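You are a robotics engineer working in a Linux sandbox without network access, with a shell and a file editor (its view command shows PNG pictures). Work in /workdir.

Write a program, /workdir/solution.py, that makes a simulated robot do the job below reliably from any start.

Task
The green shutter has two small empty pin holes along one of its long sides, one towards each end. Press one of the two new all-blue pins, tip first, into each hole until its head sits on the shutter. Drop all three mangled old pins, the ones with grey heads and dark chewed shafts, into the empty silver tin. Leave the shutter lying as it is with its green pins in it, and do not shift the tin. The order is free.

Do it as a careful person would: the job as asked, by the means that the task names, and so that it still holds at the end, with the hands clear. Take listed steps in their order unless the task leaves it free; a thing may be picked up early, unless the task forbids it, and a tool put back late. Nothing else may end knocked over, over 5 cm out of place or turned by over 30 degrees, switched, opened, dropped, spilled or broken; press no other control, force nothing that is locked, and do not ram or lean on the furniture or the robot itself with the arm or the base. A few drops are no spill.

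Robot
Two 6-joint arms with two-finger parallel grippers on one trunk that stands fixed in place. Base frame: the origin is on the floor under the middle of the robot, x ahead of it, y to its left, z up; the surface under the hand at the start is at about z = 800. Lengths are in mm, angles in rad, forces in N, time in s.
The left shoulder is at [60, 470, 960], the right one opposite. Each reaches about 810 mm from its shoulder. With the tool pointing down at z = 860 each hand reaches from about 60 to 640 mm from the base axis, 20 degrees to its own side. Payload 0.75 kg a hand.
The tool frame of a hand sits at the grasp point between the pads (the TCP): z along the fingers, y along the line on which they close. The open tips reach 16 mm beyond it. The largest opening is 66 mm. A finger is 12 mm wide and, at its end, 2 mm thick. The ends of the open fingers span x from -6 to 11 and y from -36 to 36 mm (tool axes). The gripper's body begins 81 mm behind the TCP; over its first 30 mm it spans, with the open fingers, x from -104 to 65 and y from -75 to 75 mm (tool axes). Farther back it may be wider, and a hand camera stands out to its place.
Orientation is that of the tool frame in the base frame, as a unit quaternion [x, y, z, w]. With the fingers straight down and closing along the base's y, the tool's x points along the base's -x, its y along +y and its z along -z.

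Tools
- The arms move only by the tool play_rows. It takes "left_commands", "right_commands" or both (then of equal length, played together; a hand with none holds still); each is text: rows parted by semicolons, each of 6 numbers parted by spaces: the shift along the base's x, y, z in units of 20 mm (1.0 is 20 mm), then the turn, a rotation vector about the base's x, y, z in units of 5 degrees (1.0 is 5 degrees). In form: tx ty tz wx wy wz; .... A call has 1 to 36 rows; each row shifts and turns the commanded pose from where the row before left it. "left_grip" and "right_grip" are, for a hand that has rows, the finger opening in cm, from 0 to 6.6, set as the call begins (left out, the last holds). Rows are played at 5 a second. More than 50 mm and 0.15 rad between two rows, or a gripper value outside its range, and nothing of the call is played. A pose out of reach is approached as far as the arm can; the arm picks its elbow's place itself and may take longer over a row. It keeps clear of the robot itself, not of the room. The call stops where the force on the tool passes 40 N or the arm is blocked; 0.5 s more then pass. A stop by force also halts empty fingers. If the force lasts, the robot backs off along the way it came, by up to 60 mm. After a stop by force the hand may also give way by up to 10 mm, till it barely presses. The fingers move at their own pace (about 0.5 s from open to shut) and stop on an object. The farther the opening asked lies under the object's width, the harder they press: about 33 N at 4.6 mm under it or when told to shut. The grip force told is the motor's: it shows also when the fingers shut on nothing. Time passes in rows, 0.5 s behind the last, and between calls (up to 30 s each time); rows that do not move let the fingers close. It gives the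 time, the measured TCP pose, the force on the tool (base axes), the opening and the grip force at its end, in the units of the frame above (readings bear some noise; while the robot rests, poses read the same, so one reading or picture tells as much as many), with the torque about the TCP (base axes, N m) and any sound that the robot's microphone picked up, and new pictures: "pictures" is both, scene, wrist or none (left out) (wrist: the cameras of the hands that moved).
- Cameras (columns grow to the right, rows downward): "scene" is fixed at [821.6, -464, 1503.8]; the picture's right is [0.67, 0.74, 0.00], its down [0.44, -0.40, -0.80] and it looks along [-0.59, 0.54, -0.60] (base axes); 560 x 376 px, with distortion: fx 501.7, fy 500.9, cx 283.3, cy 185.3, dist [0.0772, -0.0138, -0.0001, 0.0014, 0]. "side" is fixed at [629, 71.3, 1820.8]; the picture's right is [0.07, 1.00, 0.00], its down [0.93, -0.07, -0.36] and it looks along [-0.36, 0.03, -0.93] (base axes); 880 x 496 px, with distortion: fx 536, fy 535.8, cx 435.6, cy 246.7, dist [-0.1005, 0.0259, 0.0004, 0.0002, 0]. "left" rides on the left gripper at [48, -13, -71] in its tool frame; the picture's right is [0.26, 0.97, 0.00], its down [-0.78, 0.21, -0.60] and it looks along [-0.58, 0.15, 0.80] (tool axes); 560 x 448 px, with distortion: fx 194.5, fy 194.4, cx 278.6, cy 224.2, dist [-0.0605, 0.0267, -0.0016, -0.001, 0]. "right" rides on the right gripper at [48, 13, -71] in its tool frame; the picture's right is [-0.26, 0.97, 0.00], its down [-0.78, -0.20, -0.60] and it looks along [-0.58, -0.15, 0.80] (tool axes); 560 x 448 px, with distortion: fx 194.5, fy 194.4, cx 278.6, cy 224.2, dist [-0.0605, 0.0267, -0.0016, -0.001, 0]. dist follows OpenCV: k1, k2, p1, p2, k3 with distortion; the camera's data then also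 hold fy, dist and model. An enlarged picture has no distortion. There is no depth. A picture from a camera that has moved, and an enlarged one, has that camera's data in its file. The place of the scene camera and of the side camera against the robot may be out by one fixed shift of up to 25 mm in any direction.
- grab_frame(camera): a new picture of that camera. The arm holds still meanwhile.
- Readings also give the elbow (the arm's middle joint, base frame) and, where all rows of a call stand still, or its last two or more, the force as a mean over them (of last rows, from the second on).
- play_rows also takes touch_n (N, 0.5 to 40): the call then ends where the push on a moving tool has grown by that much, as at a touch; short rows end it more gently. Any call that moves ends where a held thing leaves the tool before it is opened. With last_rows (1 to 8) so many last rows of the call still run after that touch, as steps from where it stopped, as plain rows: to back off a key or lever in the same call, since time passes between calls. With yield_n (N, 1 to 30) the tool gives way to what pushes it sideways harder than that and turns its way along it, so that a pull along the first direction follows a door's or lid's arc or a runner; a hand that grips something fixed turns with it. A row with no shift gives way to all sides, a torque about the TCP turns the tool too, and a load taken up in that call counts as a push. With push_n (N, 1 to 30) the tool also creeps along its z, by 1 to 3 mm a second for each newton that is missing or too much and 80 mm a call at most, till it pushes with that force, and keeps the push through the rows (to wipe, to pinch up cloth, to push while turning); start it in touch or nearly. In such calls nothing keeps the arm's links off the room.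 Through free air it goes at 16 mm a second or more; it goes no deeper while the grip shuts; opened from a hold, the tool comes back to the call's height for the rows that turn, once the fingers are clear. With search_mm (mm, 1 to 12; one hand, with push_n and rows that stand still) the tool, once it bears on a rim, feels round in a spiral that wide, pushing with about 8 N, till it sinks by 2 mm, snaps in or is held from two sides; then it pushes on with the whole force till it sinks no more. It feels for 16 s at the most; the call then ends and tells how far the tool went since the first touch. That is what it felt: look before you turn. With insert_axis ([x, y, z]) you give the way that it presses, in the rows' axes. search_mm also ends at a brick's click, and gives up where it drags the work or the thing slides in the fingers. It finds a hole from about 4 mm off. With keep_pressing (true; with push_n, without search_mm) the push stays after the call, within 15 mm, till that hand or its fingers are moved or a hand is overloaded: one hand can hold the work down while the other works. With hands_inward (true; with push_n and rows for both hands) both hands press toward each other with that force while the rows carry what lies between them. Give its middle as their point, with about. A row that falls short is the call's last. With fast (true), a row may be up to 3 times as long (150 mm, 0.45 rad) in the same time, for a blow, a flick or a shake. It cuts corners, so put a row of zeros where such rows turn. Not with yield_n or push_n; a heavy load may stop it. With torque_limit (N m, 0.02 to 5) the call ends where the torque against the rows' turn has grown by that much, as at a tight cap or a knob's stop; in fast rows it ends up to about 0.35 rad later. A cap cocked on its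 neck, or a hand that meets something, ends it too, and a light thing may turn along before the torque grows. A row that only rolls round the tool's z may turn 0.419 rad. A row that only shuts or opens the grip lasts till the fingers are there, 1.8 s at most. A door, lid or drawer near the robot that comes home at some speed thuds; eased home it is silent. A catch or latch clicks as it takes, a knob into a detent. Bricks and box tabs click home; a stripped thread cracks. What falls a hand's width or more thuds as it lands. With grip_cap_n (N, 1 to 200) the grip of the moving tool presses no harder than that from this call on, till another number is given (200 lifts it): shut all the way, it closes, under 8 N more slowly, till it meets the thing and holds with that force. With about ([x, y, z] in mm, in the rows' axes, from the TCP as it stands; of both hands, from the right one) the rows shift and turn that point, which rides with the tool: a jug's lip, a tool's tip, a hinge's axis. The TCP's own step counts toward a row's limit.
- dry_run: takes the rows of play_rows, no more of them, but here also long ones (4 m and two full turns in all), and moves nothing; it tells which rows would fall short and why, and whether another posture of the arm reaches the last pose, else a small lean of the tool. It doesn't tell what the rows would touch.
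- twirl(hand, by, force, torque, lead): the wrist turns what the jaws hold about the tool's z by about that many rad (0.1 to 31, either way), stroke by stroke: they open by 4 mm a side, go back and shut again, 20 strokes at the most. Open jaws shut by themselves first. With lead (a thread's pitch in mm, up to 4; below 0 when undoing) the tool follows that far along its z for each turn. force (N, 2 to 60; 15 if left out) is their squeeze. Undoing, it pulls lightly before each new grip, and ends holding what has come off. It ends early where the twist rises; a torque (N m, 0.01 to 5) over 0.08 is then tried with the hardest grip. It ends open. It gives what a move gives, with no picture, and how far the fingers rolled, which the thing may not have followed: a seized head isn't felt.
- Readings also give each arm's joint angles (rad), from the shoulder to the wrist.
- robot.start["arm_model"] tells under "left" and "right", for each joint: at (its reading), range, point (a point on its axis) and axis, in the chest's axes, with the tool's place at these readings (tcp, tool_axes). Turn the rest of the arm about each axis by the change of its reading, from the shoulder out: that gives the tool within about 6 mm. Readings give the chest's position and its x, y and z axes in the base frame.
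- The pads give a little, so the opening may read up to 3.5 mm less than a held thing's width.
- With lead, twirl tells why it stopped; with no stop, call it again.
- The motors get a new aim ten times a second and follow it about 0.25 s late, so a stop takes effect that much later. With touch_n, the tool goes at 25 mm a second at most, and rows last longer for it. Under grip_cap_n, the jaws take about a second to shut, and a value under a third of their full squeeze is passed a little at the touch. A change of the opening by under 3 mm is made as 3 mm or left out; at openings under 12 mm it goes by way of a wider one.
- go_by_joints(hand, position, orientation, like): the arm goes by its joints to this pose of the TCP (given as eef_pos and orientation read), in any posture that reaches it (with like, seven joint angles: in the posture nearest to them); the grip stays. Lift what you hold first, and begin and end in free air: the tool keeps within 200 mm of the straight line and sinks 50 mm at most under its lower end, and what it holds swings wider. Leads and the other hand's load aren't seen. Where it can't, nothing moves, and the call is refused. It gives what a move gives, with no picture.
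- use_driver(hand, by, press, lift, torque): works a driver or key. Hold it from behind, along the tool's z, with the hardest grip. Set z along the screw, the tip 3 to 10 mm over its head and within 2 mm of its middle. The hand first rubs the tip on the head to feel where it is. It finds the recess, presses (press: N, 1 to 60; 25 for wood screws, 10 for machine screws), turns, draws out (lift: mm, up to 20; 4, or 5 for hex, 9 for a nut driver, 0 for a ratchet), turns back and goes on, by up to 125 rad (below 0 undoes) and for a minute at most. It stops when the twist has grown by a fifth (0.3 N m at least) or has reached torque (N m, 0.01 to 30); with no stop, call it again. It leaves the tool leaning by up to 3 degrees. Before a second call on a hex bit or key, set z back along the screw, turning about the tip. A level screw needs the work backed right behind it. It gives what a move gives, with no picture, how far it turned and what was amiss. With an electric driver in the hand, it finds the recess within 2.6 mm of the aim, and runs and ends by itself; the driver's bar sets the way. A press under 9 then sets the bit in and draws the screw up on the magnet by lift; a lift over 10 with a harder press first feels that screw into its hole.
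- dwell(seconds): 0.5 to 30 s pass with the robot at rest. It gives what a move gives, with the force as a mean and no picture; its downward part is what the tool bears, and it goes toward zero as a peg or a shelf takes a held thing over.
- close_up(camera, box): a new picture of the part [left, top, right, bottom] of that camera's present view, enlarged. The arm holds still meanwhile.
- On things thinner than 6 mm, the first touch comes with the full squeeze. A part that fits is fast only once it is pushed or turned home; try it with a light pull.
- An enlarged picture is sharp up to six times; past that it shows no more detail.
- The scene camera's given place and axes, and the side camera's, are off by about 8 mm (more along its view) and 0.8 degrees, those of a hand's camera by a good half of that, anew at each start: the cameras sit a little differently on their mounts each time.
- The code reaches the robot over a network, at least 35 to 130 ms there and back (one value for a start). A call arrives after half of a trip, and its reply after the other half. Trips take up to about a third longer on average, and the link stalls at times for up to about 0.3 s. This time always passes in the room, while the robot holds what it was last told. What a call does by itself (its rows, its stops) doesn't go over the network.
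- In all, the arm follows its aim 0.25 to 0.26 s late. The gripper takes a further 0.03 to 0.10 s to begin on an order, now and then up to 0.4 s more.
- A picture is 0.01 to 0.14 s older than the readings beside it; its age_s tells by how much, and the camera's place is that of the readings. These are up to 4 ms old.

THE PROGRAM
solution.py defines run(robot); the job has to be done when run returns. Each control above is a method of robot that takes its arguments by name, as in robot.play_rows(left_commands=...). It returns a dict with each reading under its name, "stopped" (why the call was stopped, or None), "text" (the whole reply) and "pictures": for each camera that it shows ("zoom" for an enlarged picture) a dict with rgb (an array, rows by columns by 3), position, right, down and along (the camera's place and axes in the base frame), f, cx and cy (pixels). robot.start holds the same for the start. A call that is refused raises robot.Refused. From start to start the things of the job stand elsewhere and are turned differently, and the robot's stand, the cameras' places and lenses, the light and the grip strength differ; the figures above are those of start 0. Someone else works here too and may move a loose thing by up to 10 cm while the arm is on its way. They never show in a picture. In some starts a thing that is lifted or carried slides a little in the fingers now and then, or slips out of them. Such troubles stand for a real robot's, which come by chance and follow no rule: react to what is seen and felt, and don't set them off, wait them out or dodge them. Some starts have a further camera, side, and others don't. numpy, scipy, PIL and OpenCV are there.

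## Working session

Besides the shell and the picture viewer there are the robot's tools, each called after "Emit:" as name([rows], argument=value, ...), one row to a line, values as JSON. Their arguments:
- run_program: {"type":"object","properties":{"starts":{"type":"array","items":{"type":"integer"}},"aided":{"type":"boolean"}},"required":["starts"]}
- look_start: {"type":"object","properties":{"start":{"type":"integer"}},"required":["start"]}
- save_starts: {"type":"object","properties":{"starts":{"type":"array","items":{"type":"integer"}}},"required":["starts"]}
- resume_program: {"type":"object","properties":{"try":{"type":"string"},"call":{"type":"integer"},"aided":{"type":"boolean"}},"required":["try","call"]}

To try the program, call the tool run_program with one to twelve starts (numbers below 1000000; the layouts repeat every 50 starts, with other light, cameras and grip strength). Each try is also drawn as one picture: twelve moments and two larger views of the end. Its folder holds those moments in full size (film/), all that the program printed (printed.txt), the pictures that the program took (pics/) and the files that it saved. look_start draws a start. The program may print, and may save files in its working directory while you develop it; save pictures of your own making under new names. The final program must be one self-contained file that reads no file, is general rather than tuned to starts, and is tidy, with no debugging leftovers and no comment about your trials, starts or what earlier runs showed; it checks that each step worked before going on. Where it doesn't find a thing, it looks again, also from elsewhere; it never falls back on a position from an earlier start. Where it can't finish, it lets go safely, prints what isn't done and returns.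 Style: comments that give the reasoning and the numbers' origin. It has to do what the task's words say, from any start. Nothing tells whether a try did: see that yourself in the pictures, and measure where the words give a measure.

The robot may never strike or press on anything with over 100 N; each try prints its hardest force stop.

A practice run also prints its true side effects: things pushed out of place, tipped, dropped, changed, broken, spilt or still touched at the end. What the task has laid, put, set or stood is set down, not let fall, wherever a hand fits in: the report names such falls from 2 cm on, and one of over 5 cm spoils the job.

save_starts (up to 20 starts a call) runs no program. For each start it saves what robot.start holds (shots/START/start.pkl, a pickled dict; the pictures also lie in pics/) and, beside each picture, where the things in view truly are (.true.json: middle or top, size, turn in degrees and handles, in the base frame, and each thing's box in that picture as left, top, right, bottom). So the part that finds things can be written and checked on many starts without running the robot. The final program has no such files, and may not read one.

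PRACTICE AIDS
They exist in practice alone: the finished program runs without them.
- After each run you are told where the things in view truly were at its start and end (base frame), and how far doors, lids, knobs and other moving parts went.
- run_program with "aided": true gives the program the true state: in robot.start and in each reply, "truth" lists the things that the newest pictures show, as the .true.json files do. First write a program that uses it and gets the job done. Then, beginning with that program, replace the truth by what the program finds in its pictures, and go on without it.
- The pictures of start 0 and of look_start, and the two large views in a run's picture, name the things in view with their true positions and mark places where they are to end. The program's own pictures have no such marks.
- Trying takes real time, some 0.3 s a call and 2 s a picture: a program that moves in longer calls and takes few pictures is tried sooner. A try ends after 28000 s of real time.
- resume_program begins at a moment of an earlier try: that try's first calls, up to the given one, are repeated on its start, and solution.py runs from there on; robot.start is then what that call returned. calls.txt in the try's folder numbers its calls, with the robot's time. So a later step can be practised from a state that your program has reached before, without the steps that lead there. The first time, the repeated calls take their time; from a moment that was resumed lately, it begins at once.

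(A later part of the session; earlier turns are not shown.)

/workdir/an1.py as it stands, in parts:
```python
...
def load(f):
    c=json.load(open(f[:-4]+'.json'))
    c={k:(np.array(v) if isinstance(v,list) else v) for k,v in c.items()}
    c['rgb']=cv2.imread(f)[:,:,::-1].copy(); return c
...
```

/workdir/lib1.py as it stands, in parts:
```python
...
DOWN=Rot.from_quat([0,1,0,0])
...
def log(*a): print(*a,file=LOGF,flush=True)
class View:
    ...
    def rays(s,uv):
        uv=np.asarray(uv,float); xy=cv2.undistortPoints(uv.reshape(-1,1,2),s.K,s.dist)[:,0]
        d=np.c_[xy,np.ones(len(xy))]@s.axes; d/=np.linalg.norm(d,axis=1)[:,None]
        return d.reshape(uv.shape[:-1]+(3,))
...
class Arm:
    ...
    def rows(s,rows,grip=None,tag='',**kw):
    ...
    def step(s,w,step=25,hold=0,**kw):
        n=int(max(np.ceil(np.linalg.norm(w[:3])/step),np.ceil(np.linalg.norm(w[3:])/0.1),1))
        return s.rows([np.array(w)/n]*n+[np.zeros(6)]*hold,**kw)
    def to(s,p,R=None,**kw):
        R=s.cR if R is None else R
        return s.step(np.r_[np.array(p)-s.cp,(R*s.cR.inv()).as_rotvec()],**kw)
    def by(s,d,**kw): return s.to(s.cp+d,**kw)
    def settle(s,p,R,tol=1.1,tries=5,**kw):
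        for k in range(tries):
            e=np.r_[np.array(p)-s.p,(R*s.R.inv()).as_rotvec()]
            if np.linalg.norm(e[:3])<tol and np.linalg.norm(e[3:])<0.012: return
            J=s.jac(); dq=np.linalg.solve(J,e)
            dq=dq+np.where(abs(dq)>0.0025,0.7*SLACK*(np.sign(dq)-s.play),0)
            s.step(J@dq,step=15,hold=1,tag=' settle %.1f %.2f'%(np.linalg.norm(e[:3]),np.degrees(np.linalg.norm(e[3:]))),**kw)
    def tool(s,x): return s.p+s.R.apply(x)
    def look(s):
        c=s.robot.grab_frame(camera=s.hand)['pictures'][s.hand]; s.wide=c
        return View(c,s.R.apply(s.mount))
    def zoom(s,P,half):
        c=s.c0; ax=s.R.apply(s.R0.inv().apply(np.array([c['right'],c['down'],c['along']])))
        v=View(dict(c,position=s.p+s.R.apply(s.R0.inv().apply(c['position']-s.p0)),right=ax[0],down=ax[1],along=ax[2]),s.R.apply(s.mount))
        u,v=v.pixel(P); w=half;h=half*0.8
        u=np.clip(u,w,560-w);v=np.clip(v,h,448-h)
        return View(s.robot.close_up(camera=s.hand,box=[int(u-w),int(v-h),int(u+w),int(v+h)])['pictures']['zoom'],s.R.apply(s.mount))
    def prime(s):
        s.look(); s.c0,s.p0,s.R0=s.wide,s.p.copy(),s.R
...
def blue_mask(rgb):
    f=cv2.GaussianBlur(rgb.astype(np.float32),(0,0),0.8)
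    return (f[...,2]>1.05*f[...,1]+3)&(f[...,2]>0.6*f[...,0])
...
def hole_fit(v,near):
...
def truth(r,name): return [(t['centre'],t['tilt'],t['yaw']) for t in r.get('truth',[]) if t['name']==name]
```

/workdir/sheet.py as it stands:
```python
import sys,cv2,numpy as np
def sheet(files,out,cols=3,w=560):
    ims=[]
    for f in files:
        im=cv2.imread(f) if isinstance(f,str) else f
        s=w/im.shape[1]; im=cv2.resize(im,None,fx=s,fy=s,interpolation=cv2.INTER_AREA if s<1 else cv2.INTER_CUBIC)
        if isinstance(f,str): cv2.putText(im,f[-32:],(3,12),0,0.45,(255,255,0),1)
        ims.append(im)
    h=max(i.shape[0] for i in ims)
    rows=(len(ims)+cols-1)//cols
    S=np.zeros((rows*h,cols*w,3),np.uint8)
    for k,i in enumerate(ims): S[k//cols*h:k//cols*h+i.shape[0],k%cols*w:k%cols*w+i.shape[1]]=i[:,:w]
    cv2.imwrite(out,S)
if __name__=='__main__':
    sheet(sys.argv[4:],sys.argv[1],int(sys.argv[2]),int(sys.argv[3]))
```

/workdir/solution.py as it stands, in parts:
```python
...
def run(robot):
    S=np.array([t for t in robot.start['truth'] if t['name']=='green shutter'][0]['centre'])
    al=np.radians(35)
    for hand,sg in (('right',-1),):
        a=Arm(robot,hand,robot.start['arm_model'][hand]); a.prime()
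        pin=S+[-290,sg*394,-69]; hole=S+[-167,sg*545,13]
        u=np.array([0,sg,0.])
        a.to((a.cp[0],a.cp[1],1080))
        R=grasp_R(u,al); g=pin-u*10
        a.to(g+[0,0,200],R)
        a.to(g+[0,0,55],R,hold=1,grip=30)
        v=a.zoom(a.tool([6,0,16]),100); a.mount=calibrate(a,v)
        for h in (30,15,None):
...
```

View /workdir/view/a.png

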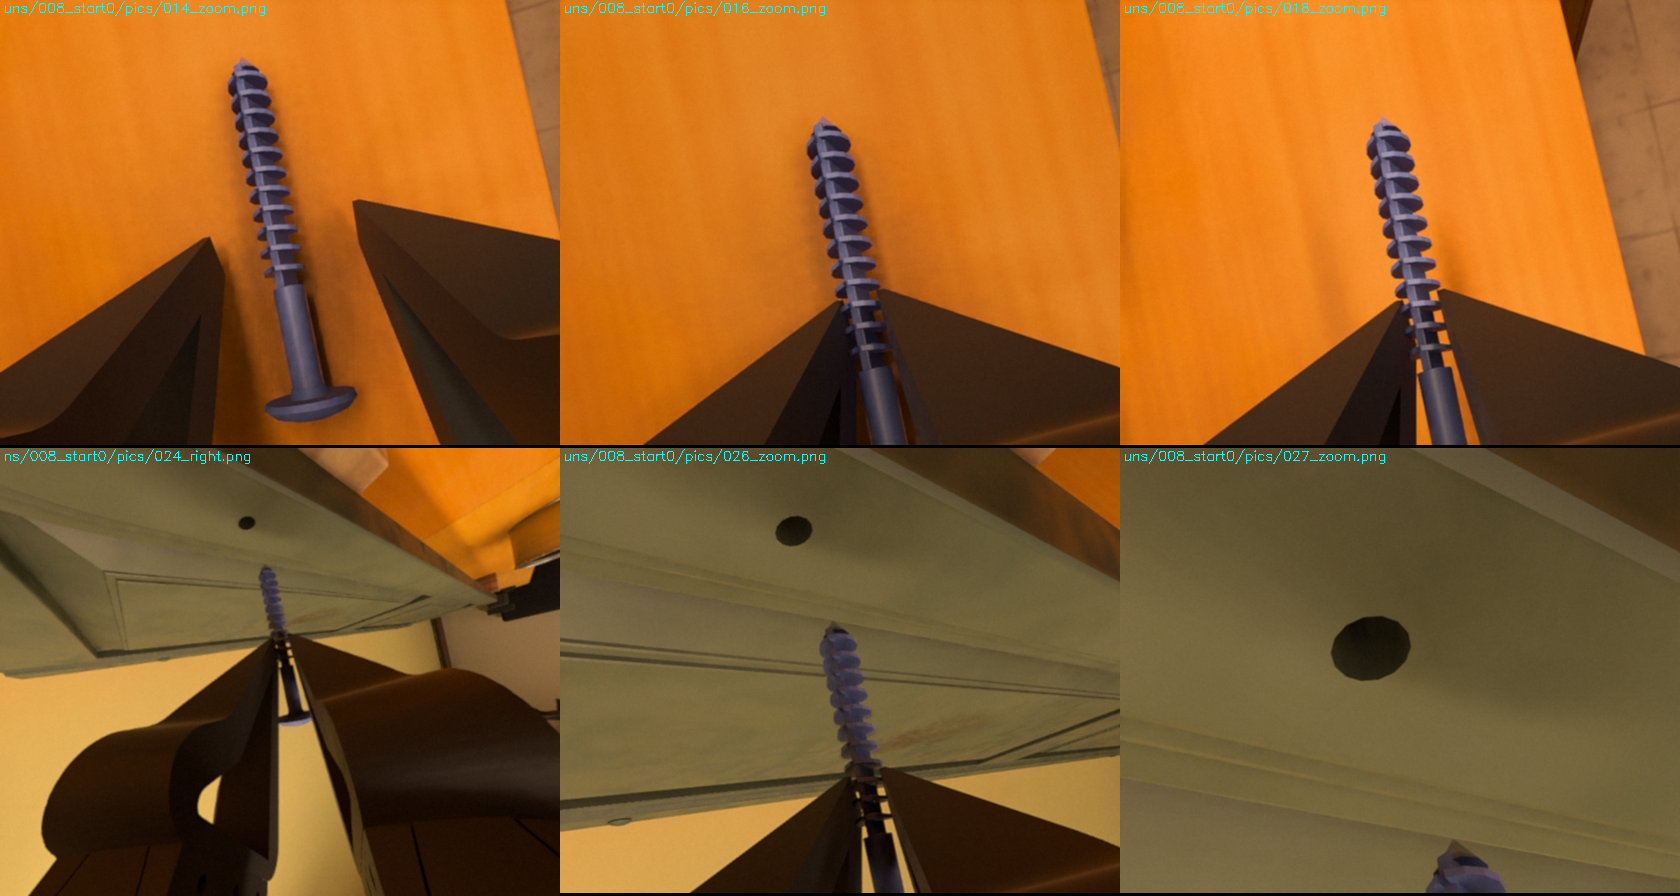

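```bash
cd /workdir; python3 - <<'E'
import pickle
m=pickle.load(open('shots/0/start.pkl','rb'))['arm_model']
open('model0.py','w').write('MODEL='+repr(m)+'\n')
E
cat > exp.py <<'E'
def tip_ray(v):
    m=blue_mask(v.rgb); m=ni.binary_opening(m,iterations=1); lab,n=ni.label(ni.binary_dilation(m,iterations=4))
    k=np.argmax(np.bincount(lab[m])); ys,xs=np.nonzero((lab==k)&m); uv=np.c_[xs,ys].astype(float)
    c=uv.mean(0); e=np.linalg.svd(uv-c,full_matrices=False)[2]
    if e[0][1]>0: e[0]*=-1
    t=(uv-c)@e[0]; return v.rays(c+t.max()*e[0])
def st(a,tag):
    r=a.robot.grab_frame(camera=a.hand); log('   ',tag,truth(r,'new shutter pin'))
def run(robot):
    log([k for k in robot.start])
    r=robot.dwell(seconds=0.5); robot.start.update(r)
    a=Arm(robot,'right',MODEL['right']); a.mount=np.array([-2.5,-2.7,2.8]); a.prime()
    al=np.radians(39); d=np.array([np.cos(al),0,np.sin(al)]); pad=np.array([0,0,10])
    hole=np.array([431,-501,889.])
    v=a.zoom(a.tool(pad+40*d),80); t=tip_ray(v)
    c=a.R.inv().apply(v.pos-a.p); t=a.R.inv().apply(t)
    k,L,_=np.linalg.solve(np.c_[t,-d,[0,1,0]],pad-c); tip=c+k*t; log('tip',tip,L); tip=tip+d*2
    for h in (15,6):
        v=a.zoom(hole,60); hole,n=hole_fit(v,hole); log('hole',hole,n*57.3)
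        R=Rot.from_rotvec(np.cross(a.R.apply(d),-n))*a.R
        a.settle(hole+n*h-R.apply(tip),R); st(a,'at %d'%h)
    a.zoom(hole,70)
    for k in range(14):
        a.by([0,0,-3],step=1.5,hold=1,tag='down')
        if k%2: st(a,k)
    a.zoom(hole,90)
E
cat lib1.py model0.py exp.py > solution.py
```

```text
(no output)
```

Emit:
resume_program(try="runs/008_start0", call=24, aided=true)

```text
start 0: the program ran to its end; ended at 48 s after 34 calls; force stops 1, the hardest at 40 N; side effects: new pin is still touched; picture: runs/009_start0/film.png
truly, at the start (base frame, mm): green shutter middle [600.0, 50.0, 876.0], turned 0.0 degrees; mangled pin middle [311.0, -56.0, 806.0], turned 0.0 degrees; scrap tin middle [306.0, 81.0, 837.0], turned -126.0 degrees; mangled pin middle [309.0, 284.0, 806.0], turned 0.0 degrees; mangled pin middle [310.0, -156.0, 806.0], turned 1.0 degrees; new shutter pin middle [310.0, -344.0, 807.0], turned 1.0 degrees; new shutter pin middle [310.0, 444.0, 807.0], turned -179.0 degrees
truly, at the end (base frame, mm): green shutter middle [600.0, 50.0, 876.0], turned 0.0 degrees; mangled pin middle [311.0, -56.0, 806.0], turned 0.0 degrees; scrap tin middle [306.0, 81.0, 837.0], turned -126.0 degrees; mangled pin middle [309.0, 284.0, 806.0], turned 0.0 degrees; mangled pin middle [310.0, -156.0, 806.0], turned 1.0 degrees; new shutter pin middle [442.0, -489.0, 927.0], turned -24.0 degrees; pine batten middle [600.0, -450.0, 832.0], turned -90.0 degrees; old shutter pin middle [767.0, -495.0, 855.0], turned 0.0 degrees; new shutter pin middle [310.0, 444.0, 807.0], turned -179.0 degrees
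truly, parts that move: top oak drawer slides from 0 (shut) to 396 (open) mm: 0 at the start, 0 to 0 on the way, 0 at the end; second oak drawer slides from 0 (shut) to 396 (open) mm: 0 at the start, 0 to 0 on the way, 0 at the end
```

```bash
cd /workdir; R=$(ls -d runs/* | tail -1); echo $R; cat $R/log.txt; tail -2 $R/calls.txt; python3 sheet.py view/a.png 3 500 $(ls $R/pics/*zoom.png | tail -n 3)
```

```text
runs/009_start0
['stopped', 'text', 'clock', 'left_eef_pos', 'left_orientation', 'left_force', 'left_wrist_torque', 'left_finger_gap', 'left_gripper_force', 'left_joint angles', 'left_elbow', 'right_eef_pos', 'right_orientation', 'right_force', 'right_wrist_torque', 'right_finger_gap', 'right_gripper_force', 'right_joint angles', 'right_elbow', 'chest position', 'chest axes', '4.42 times; it has an f, cx and cy of its own', 'truth', 'pictures', 'arm_model']
tip [33.2 -0.2 36.9] 42.71799314627874
hole [ 434.8 -497.8  889.4] [-0.6  0.7 57.3]
 settle 4.6 4.46 t28.0 cmd [ 429.7 -502.6  958.7] is [ 427.4 -500.   952.2] rot [ 0.3  0.8 -0.1] F [-1.4 -1.6 -8.7] T [320. -30. 190.] gap 6.6 32.4  
 settle 4.1 0.34 t29.0 cmd [ 430.2 -505.6  962.3] is [ 428.1 -501.8  954.7] rot [-0.4  1.  -0. ] F [ 0.7  1.  -9.2] T [-190. -140. -280.] gap 6.6 33.0  
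    at 15 [([433.0, -495.0, 940.0], 1, -22.0), ([310.0, 444.0, 807.0], 86, -179.0)]
hole [ 434.7 -497.3  889.4] [-0.6  0.7 57.3]
 settle 8.3 0.56 t30.3 cmd [ 429.2 -505.3  946.5] is [ 430.  -503.5  951.9] rot [-1.  -0.8  0.3] F [ 1.4 -1.   5.5] T [180. 100. 330.] gap 6.6 32.9  
 settle 5.9 0.96 t31.3 cmd [ 427.3 -502.3  940.5] is [ 427.7 -502.3  946.8] rot [-0.9 -1.  -0.2] F [ 0.9 -1.8  6. ] T [320. -10. 220.] gap 6.6 33.0  
    at 6 [([432.0, -495.0, 932.0], 1, -22.0), ([310.0, 444.0, 807.0], 86, -179.0)]
down t32.6 cmd [ 427.3 -502.3  937.5] is [ 427.6 -502.3  942.9] rot [-0.8 -0.7 -0.3] F [ 0.4 -2.   5.8] T [200. 120. 320.] gap 6.6 32.7  
down t33.8 cmd [ 427.3 -502.3  934.5] is [ 427.6 -502.   941.2] rot [-0.8 -0.7 -0.2] F [ 0.1 -2.2  8.8] T [180. 120. 330.] gap 6.6 33.0  
    1 [([432.0, -495.0, 927.0], 1, -22.0), ([310.0, 444.0, 807.0], 86, -179.0)]
down t35.0 cmd [ 427.3 -502.3  931.5] is [ 428.9 -501.9  941.2] rot [-0.6 -1.1 -0.4] F [-1.  -3.  11.2] T [200. 190. 340.] gap 6.6 33.2  
down t36.2 cmd [ 427.3 -502.3  928.5] is [ 429.8 -501.7  941.1] rot [-0.4 -1.4 -0.5] F [-3.8 -2.5 14.8] T [160. 220. 280.] gap 6.6 33.4  
    3 [([434.0, -494.0, 927.0], 2, -23.0), ([310.0, 444.0, 807.0], 86, -179.0)]
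down t37.5 cmd [ 427.3 -502.3  925.5] is [ 429.7 -501.8  941. ] rot [-0.4 -1.7 -0.5] F [ 0.  -3.4 16.5] T [180. 190. 250.] gap 6.6 32.8  
down t38.6 cmd [ 427.3 -502.3  922.5] is [ 430.6 -501.5  940.7] rot [-0.4 -2.2 -0.7] F [-5.8 -0.2 21.5] T [  0. 280.  40.] gap 6.6 33.3  
    5 [([435.0, -494.0, 927.0], 1, -24.0), ([310.0, 444.0, 807.0], 86, -179.0)]
down t39.9 cmd [ 427.3 -502.3  919.5] is [ 431.1 -501.1  940.6] rot [-0.2 -2.7 -0.6] F [-5.1 -2.4 23.7] T [350. 270. 470.] gap 6.6 33.2  
down t41.1 cmd [ 427.3 -502.3  916.5] is [ 431.8 -500.4  940.2] rot [-0.1 -3.2 -0.8] F [-4.4 -2.4 26.2] T [400. 260. 420.] gap 6.6 32.7  
    7 [([436.0, -493.0, 927.0], 1, -25.0), ([310.0, 444.0, 807.0], 86, -179.0)]
down t42.3 cmd [ 427.3 -502.3  913.5] is [ 432.2 -500.3  940. ] rot [-0.  -3.3 -0.8] F [-7.9  1.  29. ] T [340. 260. 270.] gap 6.7 33.4  
down t43.5 cmd [ 427.3 -502.3  910.5] is [ 433.5 -499.6  939.7] rot [ 0.2 -3.6 -0.8] F [-10.7   0.7  32.5] T [480. 310. 490.] gap 6.7 33.3  
    9 [([438.0, -492.0, 927.0], 3, -25.0), ([310.0, 444.0, 807.0], 86, -179.0)]
down t44.8 cmd [ 427.3 -502.3  907.5] is [ 433.9 -499.3  939.5] rot [ 0.3 -4.1 -0.8] F [-9.2  1.2 35.7] T [550. 280. 470.] gap 6.7 33.4  
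down t45.9 cmd [ 427.3 -502.3  904.5] is [ 435.9 -497.6  938.3] rot [ 0.6 -4.4 -0.8] F [-7.9  4.  38.4] T [510. 260. 420.] gap 6.7 32.8  
    11 [([440.0, -490.0, 927.0], 7, -25.0), ([310.0, 444.0, 807.0], 86, -179.0)]
down t47.1 cmd [ 427.3 -502.3  901.5] is [ 436.8 -495.9  937.8] rot [ 0.9 -4.5 -0.8] F [ 0.9  0.6 -0.7] T [-140.   80. -140.] gap 6.7 32.9 stopped in row 3 (right hand): the force on the tool passed its limit at 40 N (the readings are from after the stop); the commanded pose is now the measured one ['stops so far', 'stopped in row 3 (right hand)']
down t48.2 cmd [ 436.8 -495.9  934.8] is [ 437.1 -496.2  937.9] rot [-0.4 -0.5  0.3] F [-1.3  0.4  4.3] T [180.  80. 330.] gap 6.6 33.1  ['stops so far']
    13 [([442.0, -489.0, 927.0], 10, -24.0), ([310.0, 444.0, 807.0], 86, -179.0)]
57 48.3 s grab_frame
58 48.4 s close_up
```

View /workdir/view/a.png

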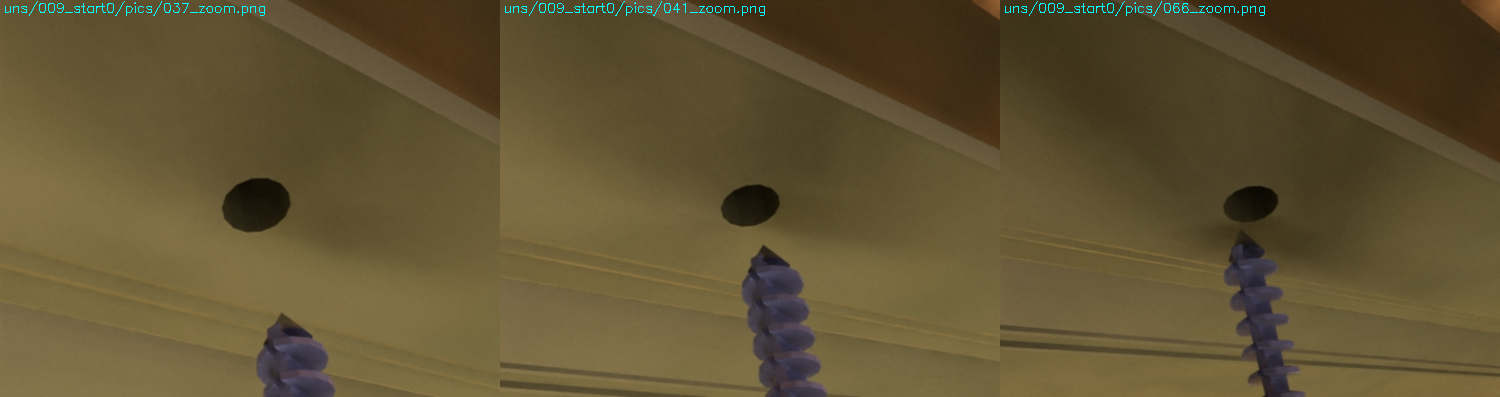

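```bash
cd /workdir; sed -n 25,40p runs/009_start0/calls.txt; cat > exp.py <<'E'
def st(a,tag):
    r=a.robot.grab_frame(camera=a.hand); log('   ',tag,truth(r,'new shutter pin'))
def run(robot):
    r=robot.dwell(seconds=0.5); robot.start.update(r)
    a=Arm(robot,'right',MODEL['right']); a.mount=np.array([-2.5,-2.7,2.8]); a.prime()
    hole=np.array([434.7,-497.3,889.4])
    a.by([0,0,-6],step=1.5,hold=1,tag='down'); st(a,'')
    a.zoom(hole,46)
    r=a.rows([np.zeros(6)]*5,push_n=10,search_mm=3,insert_axis=[0,0,-1]); log(r['text'][-700:]); st(a,'')
    a.zoom(hole,46); a.look()
E
cat lib1.py model0.py exp.py > solution.py
```

```text
25 26.7 s dwell
26 26.8 s grab_frame
27 26.9 s close_up
28 27.0 s close_up
29 28.0 s play_rows
30 29.0 s play_rows
31 29.0 s grab_frame
32 29.1 s close_up
33 30.3 s play_rows
34 31.3 s play_rows
35 31.4 s grab_frame
36 31.4 s close_up
37 32.6 s play_rows
38 33.8 s play_rows
39 33.9 s grab_frame
40 35.0 s play_rows
```

Emit:
resume_program(try="runs/009_start0", call=36, aided=true)

```text
start 0: the program ran to its end; ended at 44 s after 9 calls; force stops 0; side effects: new pin is still touched; picture: runs/010_start0/film.png
truly, at the start (base frame, mm): green shutter middle [600.0, 50.0, 876.0], turned 0.0 degrees; mangled pin middle [311.0, -56.0, 806.0], turned 0.0 degrees; scrap tin middle [306.0, 81.0, 837.0], turned -126.0 degrees; mangled pin middle [309.0, 284.0, 806.0], turned 0.0 degrees; mangled pin middle [310.0, -156.0, 806.0], turned 1.0 degrees; new shutter pin middle [310.0, -344.0, 807.0], turned 1.0 degrees; new shutter pin middle [310.0, 444.0, 807.0], turned -179.0 degrees
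truly, at the end (base frame, mm): green shutter middle [600.0, 50.0, 876.0], turned 0.0 degrees; mangled pin middle [311.0, -56.0, 806.0], turned 0.0 degrees; scrap tin middle [306.0, 81.0, 837.0], turned -126.0 degrees; mangled pin middle [309.0, 284.0, 806.0], turned 0.0 degrees; mangled pin middle [310.0, -156.0, 806.0], turned 1.0 degrees; new shutter pin middle [432.0, -497.0, 905.0], turned -23.0 degrees; pine batten middle [600.0, -450.0, 832.0], turned -90.0 degrees; old shutter pin middle [767.0, -496.0, 855.0], turned 0.0 degrees; new shutter pin middle [310.0, 444.0, 807.0], turned -179.0 degrees
```

```bash
cd /workdir; R=$(ls -d runs/* | tail -1); echo $R; cat $R/log.txt; tail -2 $R/calls.txt; python3 sheet.py view/a.png 3 500 $(ls $R/pics/*.png | tail -n 5 | grep -v xx)
```

```text
runs/010_start0
down t34.2 cmd [ 427.5 -502.   940.3] is [ 428.1 -501.6  941.1] rot [-0.   0.2 -0.1] F [ 2.3 -3.9  7. ] T [110. 140. 310.] gap 6.6 33.0  
     [([433.0, -494.0, 927.0], 1, -23.0), ([310.0, 444.0, 807.0], 86, -179.0)]
 t43.8 cmd [ 427.5 -502.   940.3] is [ 426.2 -505.   918.1] rot [ 1.  -2.  -0.3] F [ 0.3 -0.1 11.7] T [-320.  320.  -40.] gap 6.6 32.8 stopped in row 5 (right hand): it sank and bears again, or is held from two sides; the commanded pose is now the measured one ['the right tool went since the first touch', 'stopped in row 5 (right hand)']
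.2, -505.0, 918.1]
right_orientation: [-0.344, 0.826, 0.158, 0.418]
right_force: [-0.4, -1.7, 3.7]
right_mean force: [0.28, -0.14, 11.69]
right_wrist_torque: [-0.32, 0.32, -0.04]
right_finger_gap: 6.6
right_gripper_force: 32.8
right_joint angles: [-0.524, 0.073, 0.0, 2.304, 1.253, 0.935, -2.206]
right_elbow: [130.0, -511.0, 1255.0]
right joints allow a turn about the tool's z of: [5.236, -0.698]
the right tool went since the first touch: [-2.4, -3.3, -22.9]
chest position: [-0.1, 0.1, 960.0]
chest axes: [[1.0, 0.0, 0.0001], [0.0, 1.0, -0.0001], [-0.0001, 0.0001, 1.0]]
stopped in row 5 (right hand): it sank and bears again, or is held from two sides; the commanded pose is now the measured one
     [([432.0, -497.0, 905.0], 5, -23.0), ([310.0, 444.0, 807.0], 86, -179.0)]
44 43.9 s close_up
45 44.0 s grab_frame
```

View /workdir/view/a.png

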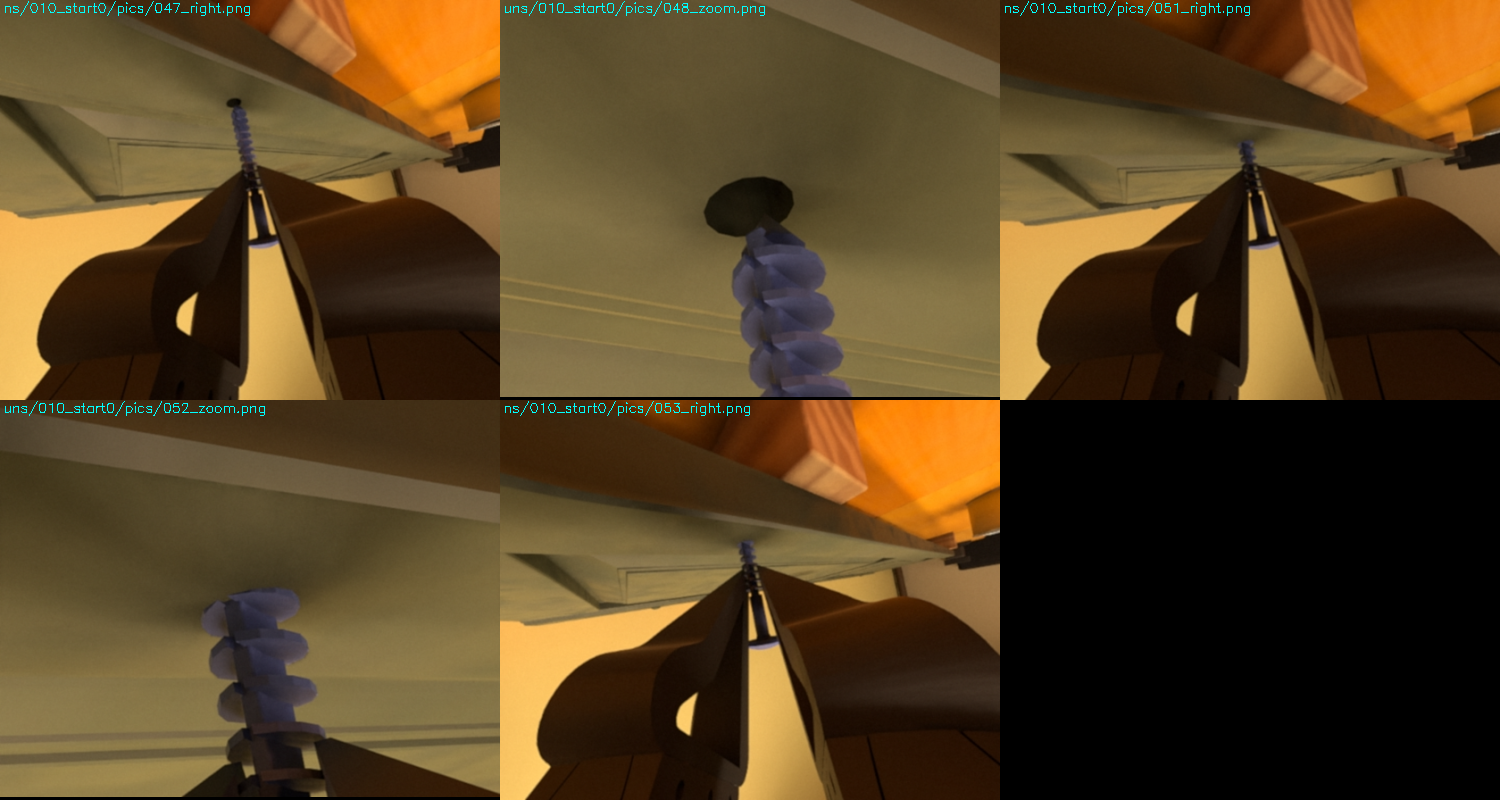

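```bash
cd /workdir; cat > exp.py <<'E'
def st(a,tag):
    r=a.robot.grab_frame(camera=a.hand); log('   ',tag,truth(r,'new shutter pin'))
def run(robot):
    r=robot.dwell(seconds=0.5); robot.start.update(r)
    a=Arm(robot,'right',MODEL['right']); a.mount=np.array([-2.5,-2.7,2.8]); a.prime()
    hole=np.array([434.7,-497.3,889.4])
    a.step(np.zeros(6),hold=3,grip=30); st(a,'open')
    a.by(a.R.apply([0,0,-50]),step=10); st(a,'back'); a.zoom(hole+Z*25,100)
    a.by([0,0,60])
    a.to(hole+Z*130,DOWN,grip=0); 
    a.to(hole+Z*95,DOWN,hold=1); st(a,'above'); a.zoom(hole+Z*40,60)
    a.to(hole+Z*75,DOWN,hold=1); a.zoom(hole+Z*40,60)
    for k in range(12):
        a.by([0,0,-6],step=2,hold=1,tag='down')
        if k%2: st(a,k)
        if a.F[2]>33: break
    a.by([0,0,50]); st(a,'end'); a.zoom(hole,50)
E
cat lib1.py model0.py exp.py > solution.py
```

```text
(no output)
```

Emit:
resume_program(try="runs/010_start0", call=45, aided=true)

```text
start 0: the program ran to its end; ended at 73 s after 35 calls; force stops 0; side effects: none; picture: runs/011_start0/film.png
truly, at the start (base frame, mm): green shutter middle [600.0, 50.0, 876.0], turned 0.0 degrees; mangled pin middle [311.0, -56.0, 806.0], turned 0.0 degrees; scrap tin middle [306.0, 81.0, 837.0], turned -126.0 degrees; mangled pin middle [309.0, 284.0, 806.0], turned 0.0 degrees; mangled pin middle [310.0, -156.0, 806.0], turned 1.0 degrees; new shutter pin middle [310.0, -344.0, 807.0], turned 1.0 degrees; new shutter pin middle [310.0, 444.0, 807.0], turned -179.0 degrees
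truly, at the end (base frame, mm): green shutter middle [600.0, 50.0, 876.0], turned 0.0 degrees; mangled pin middle [311.0, -56.0, 806.0], turned 0.0 degrees; scrap tin middle [306.0, 81.0, 837.0], turned -126.0 degrees; mangled pin middle [309.0, 284.0, 806.0], turned 0.0 degrees; mangled pin middle [310.0, -156.0, 806.0], turned 1.0 degrees; new shutter pin middle [434.0, -496.0, 855.0], turned -26.0 degrees; pine batten middle [600.0, -450.0, 832.0], turned -90.0 degrees; new shutter pin middle [310.0, 444.0, 807.0], turned -179.0 degrees
```

```bash
cd /workdir; R=$(ls -d runs/* | tail -1); echo $R; cat $R/log.txt; tail -2 $R/calls.txt; python3 sheet.py view/a.png 4 450 $(ls $R/pics/*zoom.png | tail -n 4) $(ls $R/pics/*right.png | tail -n 4)
```

```text
runs/011_start0
 t46.8 cmd [ 426.1 -504.8  918. ] is [ 426.3 -504.8  918.1] rot [-0.  -0.2  0.2] F [ 0.4 -0.4  1.4] T [-30.  40. 100.] gap 29.5 0.1  
    open [([433.0, -496.0, 856.0], 0, -26.0), ([310.0, 444.0, 807.0], 86, -179.0)]
 t48.7 cmd [ 397.  -532.3  948. ] is [ 397.  -531.5  942.2] rot [0.7 0.5 0.1] F [ 2.9 -0.9 -8.4] T [-230. -100. -280.] gap 29.5 0.0  
    back [([433.0, -496.0, 856.0], 0, -26.0), ([310.0, 444.0, 807.0], 86, -179.0)]
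 t50.0 cmd [ 397.  -532.3 1008. ] is [ 398.4 -534.7 1000.3] rot [ 0.7  0.7 -0.1] F [ 0.9  0.3 -8.2] T [-170. -140. -300.] gap 29.5 0.0  
 t53.0 cmd [ 434.7 -497.3 1019.4] is [ 434.  -498.5 1021.4] rot [-0.1  0.2  0.7] F [-13.4  -0.2  -6.3] T [  60. -310.   30.] gap 0.0 25.6  
 t54.2 cmd [ 434.7 -497.3  984.4] is [ 436.3 -498.8  989.8] rot [-0.2 -0.1  0.7] F [2.3 0.9 6.3] T [110. 380. -60.] gap 0.0 25.4  
    above [([433.0, -496.0, 856.0], 0, -26.0), ([310.0, 444.0, 807.0], 86, -179.0)]
 t55.3 cmd [ 434.7 -497.3  964.4] is [ 435.6 -498.7  970. ] rot [-0.2 -0.1  0.7] F [2.  0.  6.1] T [110. 370.   0.] gap 0.0 24.9  
down t56.8 cmd [ 434.7 -497.3  958.4] is [ 434.8 -498.5  964.9] rot [-0.2 -0.2  0.7] F [ 1.3 -0.6  6.6] T [130. 380.   0.] gap 0.0 25.5  
down t58.1 cmd [ 434.7 -497.3  952.4] is [ 434.6 -498.4  957.8] rot [-0.2 -0.2  0.7] F [ 1.8 -0.7  6.3] T [110. 340.   0.] gap 0.0 25.3  
    1 [([433.0, -496.0, 856.0], 0, -26.0), ([310.0, 444.0, 807.0], 86, -179.0)]
down t59.6 cmd [ 434.7 -497.3  946.4] is [ 436.  -498.5  952. ] rot [-0.2 -0.1  0.7] F [ 1.  -0.3  6.4] T [100. 370.   0.] gap 0.0 26.0  
down t61.0 cmd [ 434.7 -497.3  940.4] is [ 435.3 -498.5  946.6] rot [-0.2 -0.2  0.6] F [2.4 0.  6.4] T [100. 380. -20.] gap 0.0 25.4  
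    3 [([433.0, -496.0, 856.0], 0, -26.0), ([310.0, 444.0, 807.0], 86, -179.0)]
down t62.4 cmd [ 434.7 -497.3  934.4] is [ 434.8 -498.3  939.1] rot [-0.2 -0.1  0.6] F [ 1.3 -1.2  5.7] T [100. 370. -30.] gap 0.0 26.0  
down t63.8 cmd [ 434.7 -497.3  928.4] is [ 435.7 -498.4  933.8] rot [-0.2 -0.1  0.7] F [2.2 0.4 5.7] T [ 70. 340.  10.] gap 0.0 26.1  
    5 [([433.0, -496.0, 856.0], 0, -26.0), ([310.0, 444.0, 807.0], 86, -179.0)]
down t65.2 cmd [ 434.7 -497.3  922.4] is [ 434.9 -498.2  927.5] rot [-0.2  0.   0.7] F [ 0.5 -0.3  5. ] T [130. 300. -50.] gap 0.0 25.9  
down t66.6 cmd [ 434.7 -497.3  916.4] is [ 435.1 -498.3  921.6] rot [-0.2 -0.1  0.7] F [2.8 0.7 6. ] T [ 80. 360. -10.] gap 0.0 25.6  
    7 [([433.0, -496.0, 856.0], 0, -26.0), ([310.0, 444.0, 807.0], 86, -179.0)]
down t68.0 cmd [ 434.7 -497.3  910.4] is [ 436.1 -498.5  915.2] rot [-0.2 -0.2  0.7] F [ 2.3 -0.8  6.9] T [ 90. 340. -20.] gap 0.0 25.6  
down t69.4 cmd [ 434.7 -497.3  904.4] is [ 435.  -498.3  910. ] rot [-0.2 -0.2  0.7] F [ 1.4 -0.3  8.8] T [120. 380. -60.] gap 0.0 25.8  
    9 [([433.0, -496.0, 856.0], 0, -26.0), ([310.0, 444.0, 807.0], 86, -179.0)]
down t70.9 cmd [ 434.7 -497.3  898.4] is [ 435.9 -498.7  909.5] rot [-0.3 -0.5  0.7] F [ 0.1  1.  18.1] T [ 90. 600.  10.] gap 0.0 25.9  
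down t72.2 cmd [ 434.7 -497.3  892.4] is [ 435.7 -498.6  908.3] rot [-0.2 -0.8  0.7] F [-1.5  0.6 27.2] T [110. 790. -20.] gap 0.0 25.8  ['heard']
    11 [([434.0, -495.0, 855.0], 0, -26.0), ([310.0, 444.0, 807.0], 86, -179.0)]
 t73.3 cmd [ 434.7 -497.3  942.4] is [ 432.5 -498.   930.3] rot [0.  2.1 0.7] F [-0.4  0.8 -8.6] T [  80. -310.  -30.] gap 0.0 25.8  
    end [([434.0, -496.0, 855.0], 0, -26.0), ([310.0, 444.0, 807.0], 86, -179.0)]
79 73.4 s grab_frame
80 73.5 s close_up
```

View /workdir/view/a.png

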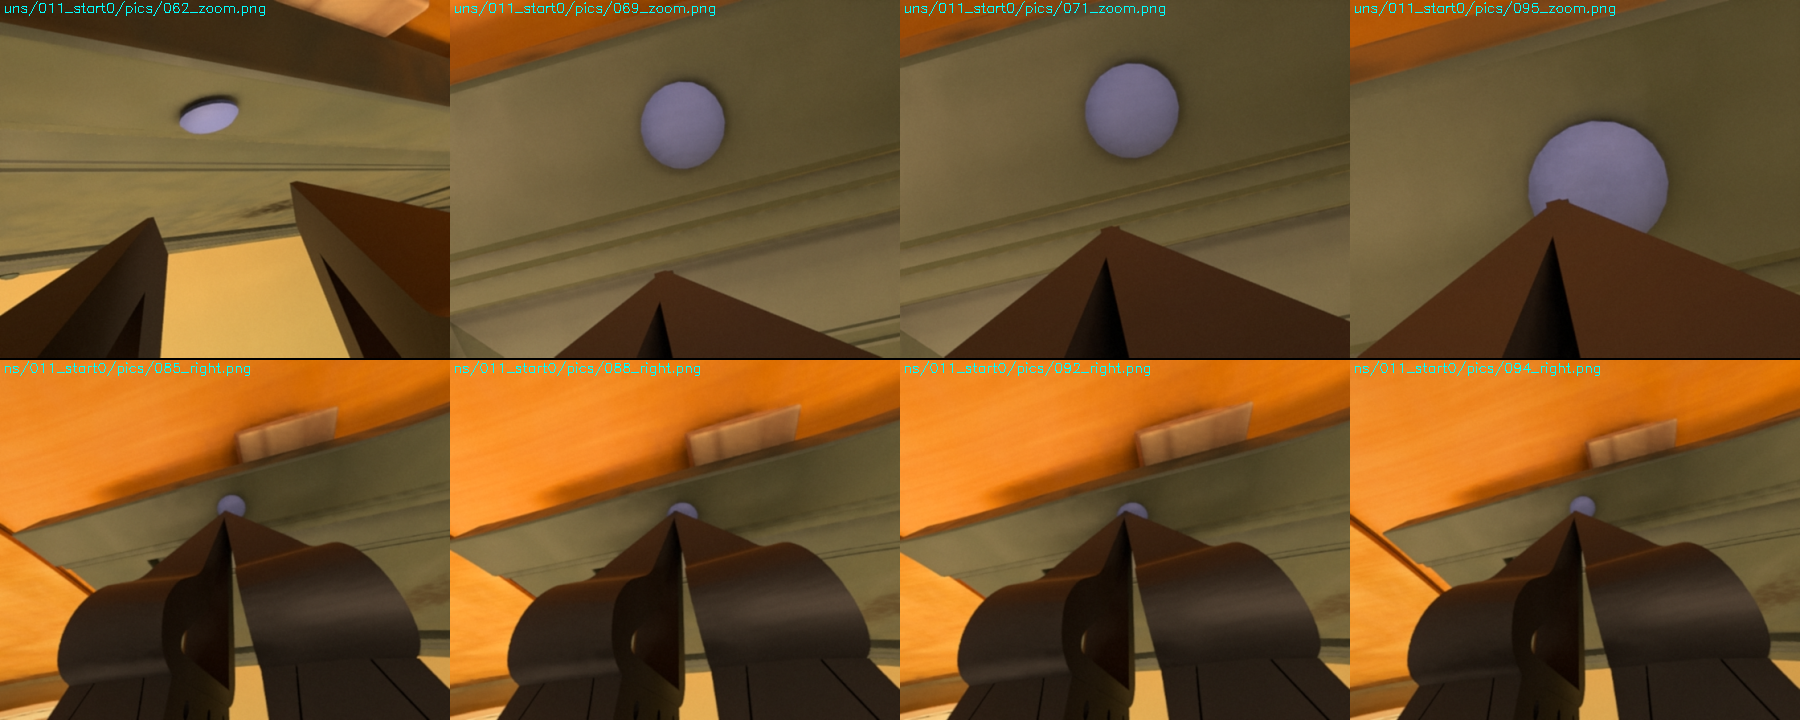

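```bash
cd /workdir; cat > exp.py <<'E'
def st(a,tag):
    r=a.robot.grab_frame(camera=a.hand); t=truth(r,'new shutter pin'); return t[0]
def run(robot):
    r=robot.dwell(seconds=0.5); robot.start.update(r)
    a=Arm(robot,'right',MODEL['right']); a.mount=np.array([-2.5,-2.7,2.8]); a.prime()
    p0,R0=a.p.copy()+[-0.5,-1.5,0],a.R
    out=open('res.txt','w')
    for off,sm,pn in [((0,0),4,8),((3,0),4,8),((-3,0),4,8),((0,3),4,8),((0,-3),4,8),((3,3),6,8),((-3,-3),6,8),((-3,3),6,8),((3,-3),6,8),((1,1),2,5),((-1,-1),2,5),((2,-2),4,5)]:
        a.settle(p0+[*off,6],R0); a.settle(p0+[*off,-2],R0,tries=2); s0=st(a,''); t0=a.r['clock']
        r=a.rows([np.zeros(6)]*3,push_n=pn,search_mm=sm,insert_axis=[0,0,-1])
        print(off,sm,pn,s0,'->',st(a,''),'%.1f s'%(r['clock']-t0),r.get('the right tool went since the first touch'),r['stopped'][29:90] if r['stopped'] else None,r.get('heard'),file=out,flush=True)
        a.step(np.r_[0,0,p0[2]+16-a.p[2],0,0,0],step=4)
    print(a.robot.grab_frame(camera='side')['truth'],file=out,flush=True)
E
cat lib1.py model0.py exp.py > solution.py; grep -h -A1 heard runs/011_start0/printed.txt
```

```text
(no output)
```

Emit:
resume_program(try="runs/009_start0", call=36, aided=true)

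```text
start 0: the program ran to its end; ended at 352 s after 119 calls; force stops 0; side effects: new pin is still touched; picture: runs/012_start0/film.png
truly, at the start (base frame, mm): green shutter middle [600.0, 50.0, 876.0], turned 0.0 degrees; mangled pin middle [311.0, -56.0, 806.0], turned 0.0 degrees; scrap tin middle [306.0, 81.0, 837.0], turned -126.0 degrees; mangled pin middle [309.0, 284.0, 806.0], turned 0.0 degrees; mangled pin middle [310.0, -156.0, 806.0], turned 1.0 degrees; new shutter pin middle [310.0, -344.0, 807.0], turned 1.0 degrees; new shutter pin middle [310.0, 444.0, 807.0], turned -179.0 degrees
truly, at the end (base frame, mm): green shutter middle [602.0, 49.0, 876.0], turned 0.0 degrees; mangled pin middle [311.0, -56.0, 806.0], turned 0.0 degrees; scrap tin middle [306.0, 81.0, 837.0], turned -126.0 degrees; mangled pin middle [309.0, 284.0, 806.0], turned 0.0 degrees; mangled pin middle [310.0, -156.0, 806.0], turned 1.0 degrees; new shutter pin middle [419.0, -493.0, 939.0], turned -37.0 degrees; pine batten middle [600.0, -450.0, 832.0], turned -90.0 degrees; old shutter pin middle [773.0, -496.0, 855.0], turned 0.0 degrees; new shutter pin middle [310.0, 444.0, 807.0], turned -179.0 degrees
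```

```bash
cd /workdir; R=$(ls -d runs/* | tail -1); echo $R; cut -c1-260 $R/res.txt
```

```text
runs/012_start0
(0, 0) 4 8 ([431.0, -496.0, 930.0], 2, -23.0) -> ([431.0, -498.0, 911.0], 6, -21.0) 9.3 s [-1.4, -3.7, -16.9] : it sank and bears again, or is held from two sides; the com None
(3, 0) 4 8 ([435.0, -496.0, 930.0], 2, -21.0) -> ([439.0, -488.0, 927.0], 14, -26.0) 17.3 s [3.6, 8.5, -3.1] None None
(-3, 0) 4 8 ([428.0, -497.0, 934.0], 15, -24.0) -> ([430.0, -496.0, 926.0], 20, -25.0) 17.7 s [0.3, 1.0, -6.9] None None
(0, 3) 4 8 ([431.0, -495.0, 940.0], 22, -23.0) -> ([436.0, -479.0, 903.0], 74, -39.0) 16.8 s [2.2, 13.7, -23.9] : it sank and bears again, or is held from two sides; the com None
(0, -3) 4 8 ([432.0, -497.0, 940.0], 75, -38.0) -> ([434.0, -490.0, 903.0], 75, -39.0) 17.3 s [-1.2, 8.7, 0.0] None None
(3, 3) 6 8 ([435.0, -491.0, 942.0], 76, -39.0) -> ([431.0, -501.0, 903.0], 74, -37.0) 16.5 s [-5.3, -11.0, -0.1] None None
(-3, -3) 6 8 ([429.0, -498.0, 940.0], 76, -39.0) -> ([433.0, -485.0, 903.0], 75, -41.0) 19.3 s [1.6, 13.4, -0.1] None None
(-3, 3) 6 8 ([430.0, -494.0, 940.0], 76, -39.0) -> ([428.0, -484.0, 903.0], 75, -38.0) 18.3 s [-4.5, 9.5, -0.1] None None
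(3, -3) 6 8 ([436.0, -498.0, 941.0], 76, -39.0) -> ([433.0, -482.0, 903.0], 74, -38.0) 19.0 s [-3.9, 15.3, -0.2] None None
(1, 1) 2 5 ([433.0, -495.0, 942.0], 76, -39.0) -> ([437.0, -495.0, 903.0], 75, -40.0) 20.2 s [-0.8, 0.9, -0.1] None None
(-1, -1) 2 5 ([432.0, -497.0, 940.0], 76, -39.0) -> ([432.0, -496.0, 902.0], 75, -40.0) 20.7 s [-0.6, 0.6, -0.1] None None
(2, -2) 4 5 ([434.0, -498.0, 939.0], 76, -39.0) -> ([430.0, -504.0, 902.0], 75, -38.0) 18.8 s [-5.8, -6.4, -0.1] None None
[{'name': 'green shutter', 'centre': [602.0, 49.0, 876.0], 'size': [375.0, 1435.0, 25.0], 'yaw': 0.0, 'tilt': 0, 'foot_top_z': [864.0, 889.0]}, {'name': 'mangled pin', 'centre': [311.0, -56.0, 806.0], 'size': [18.0, 18.0, 76.0], 'yaw': 0.0, 'tilt': 86, 'foot_t
```

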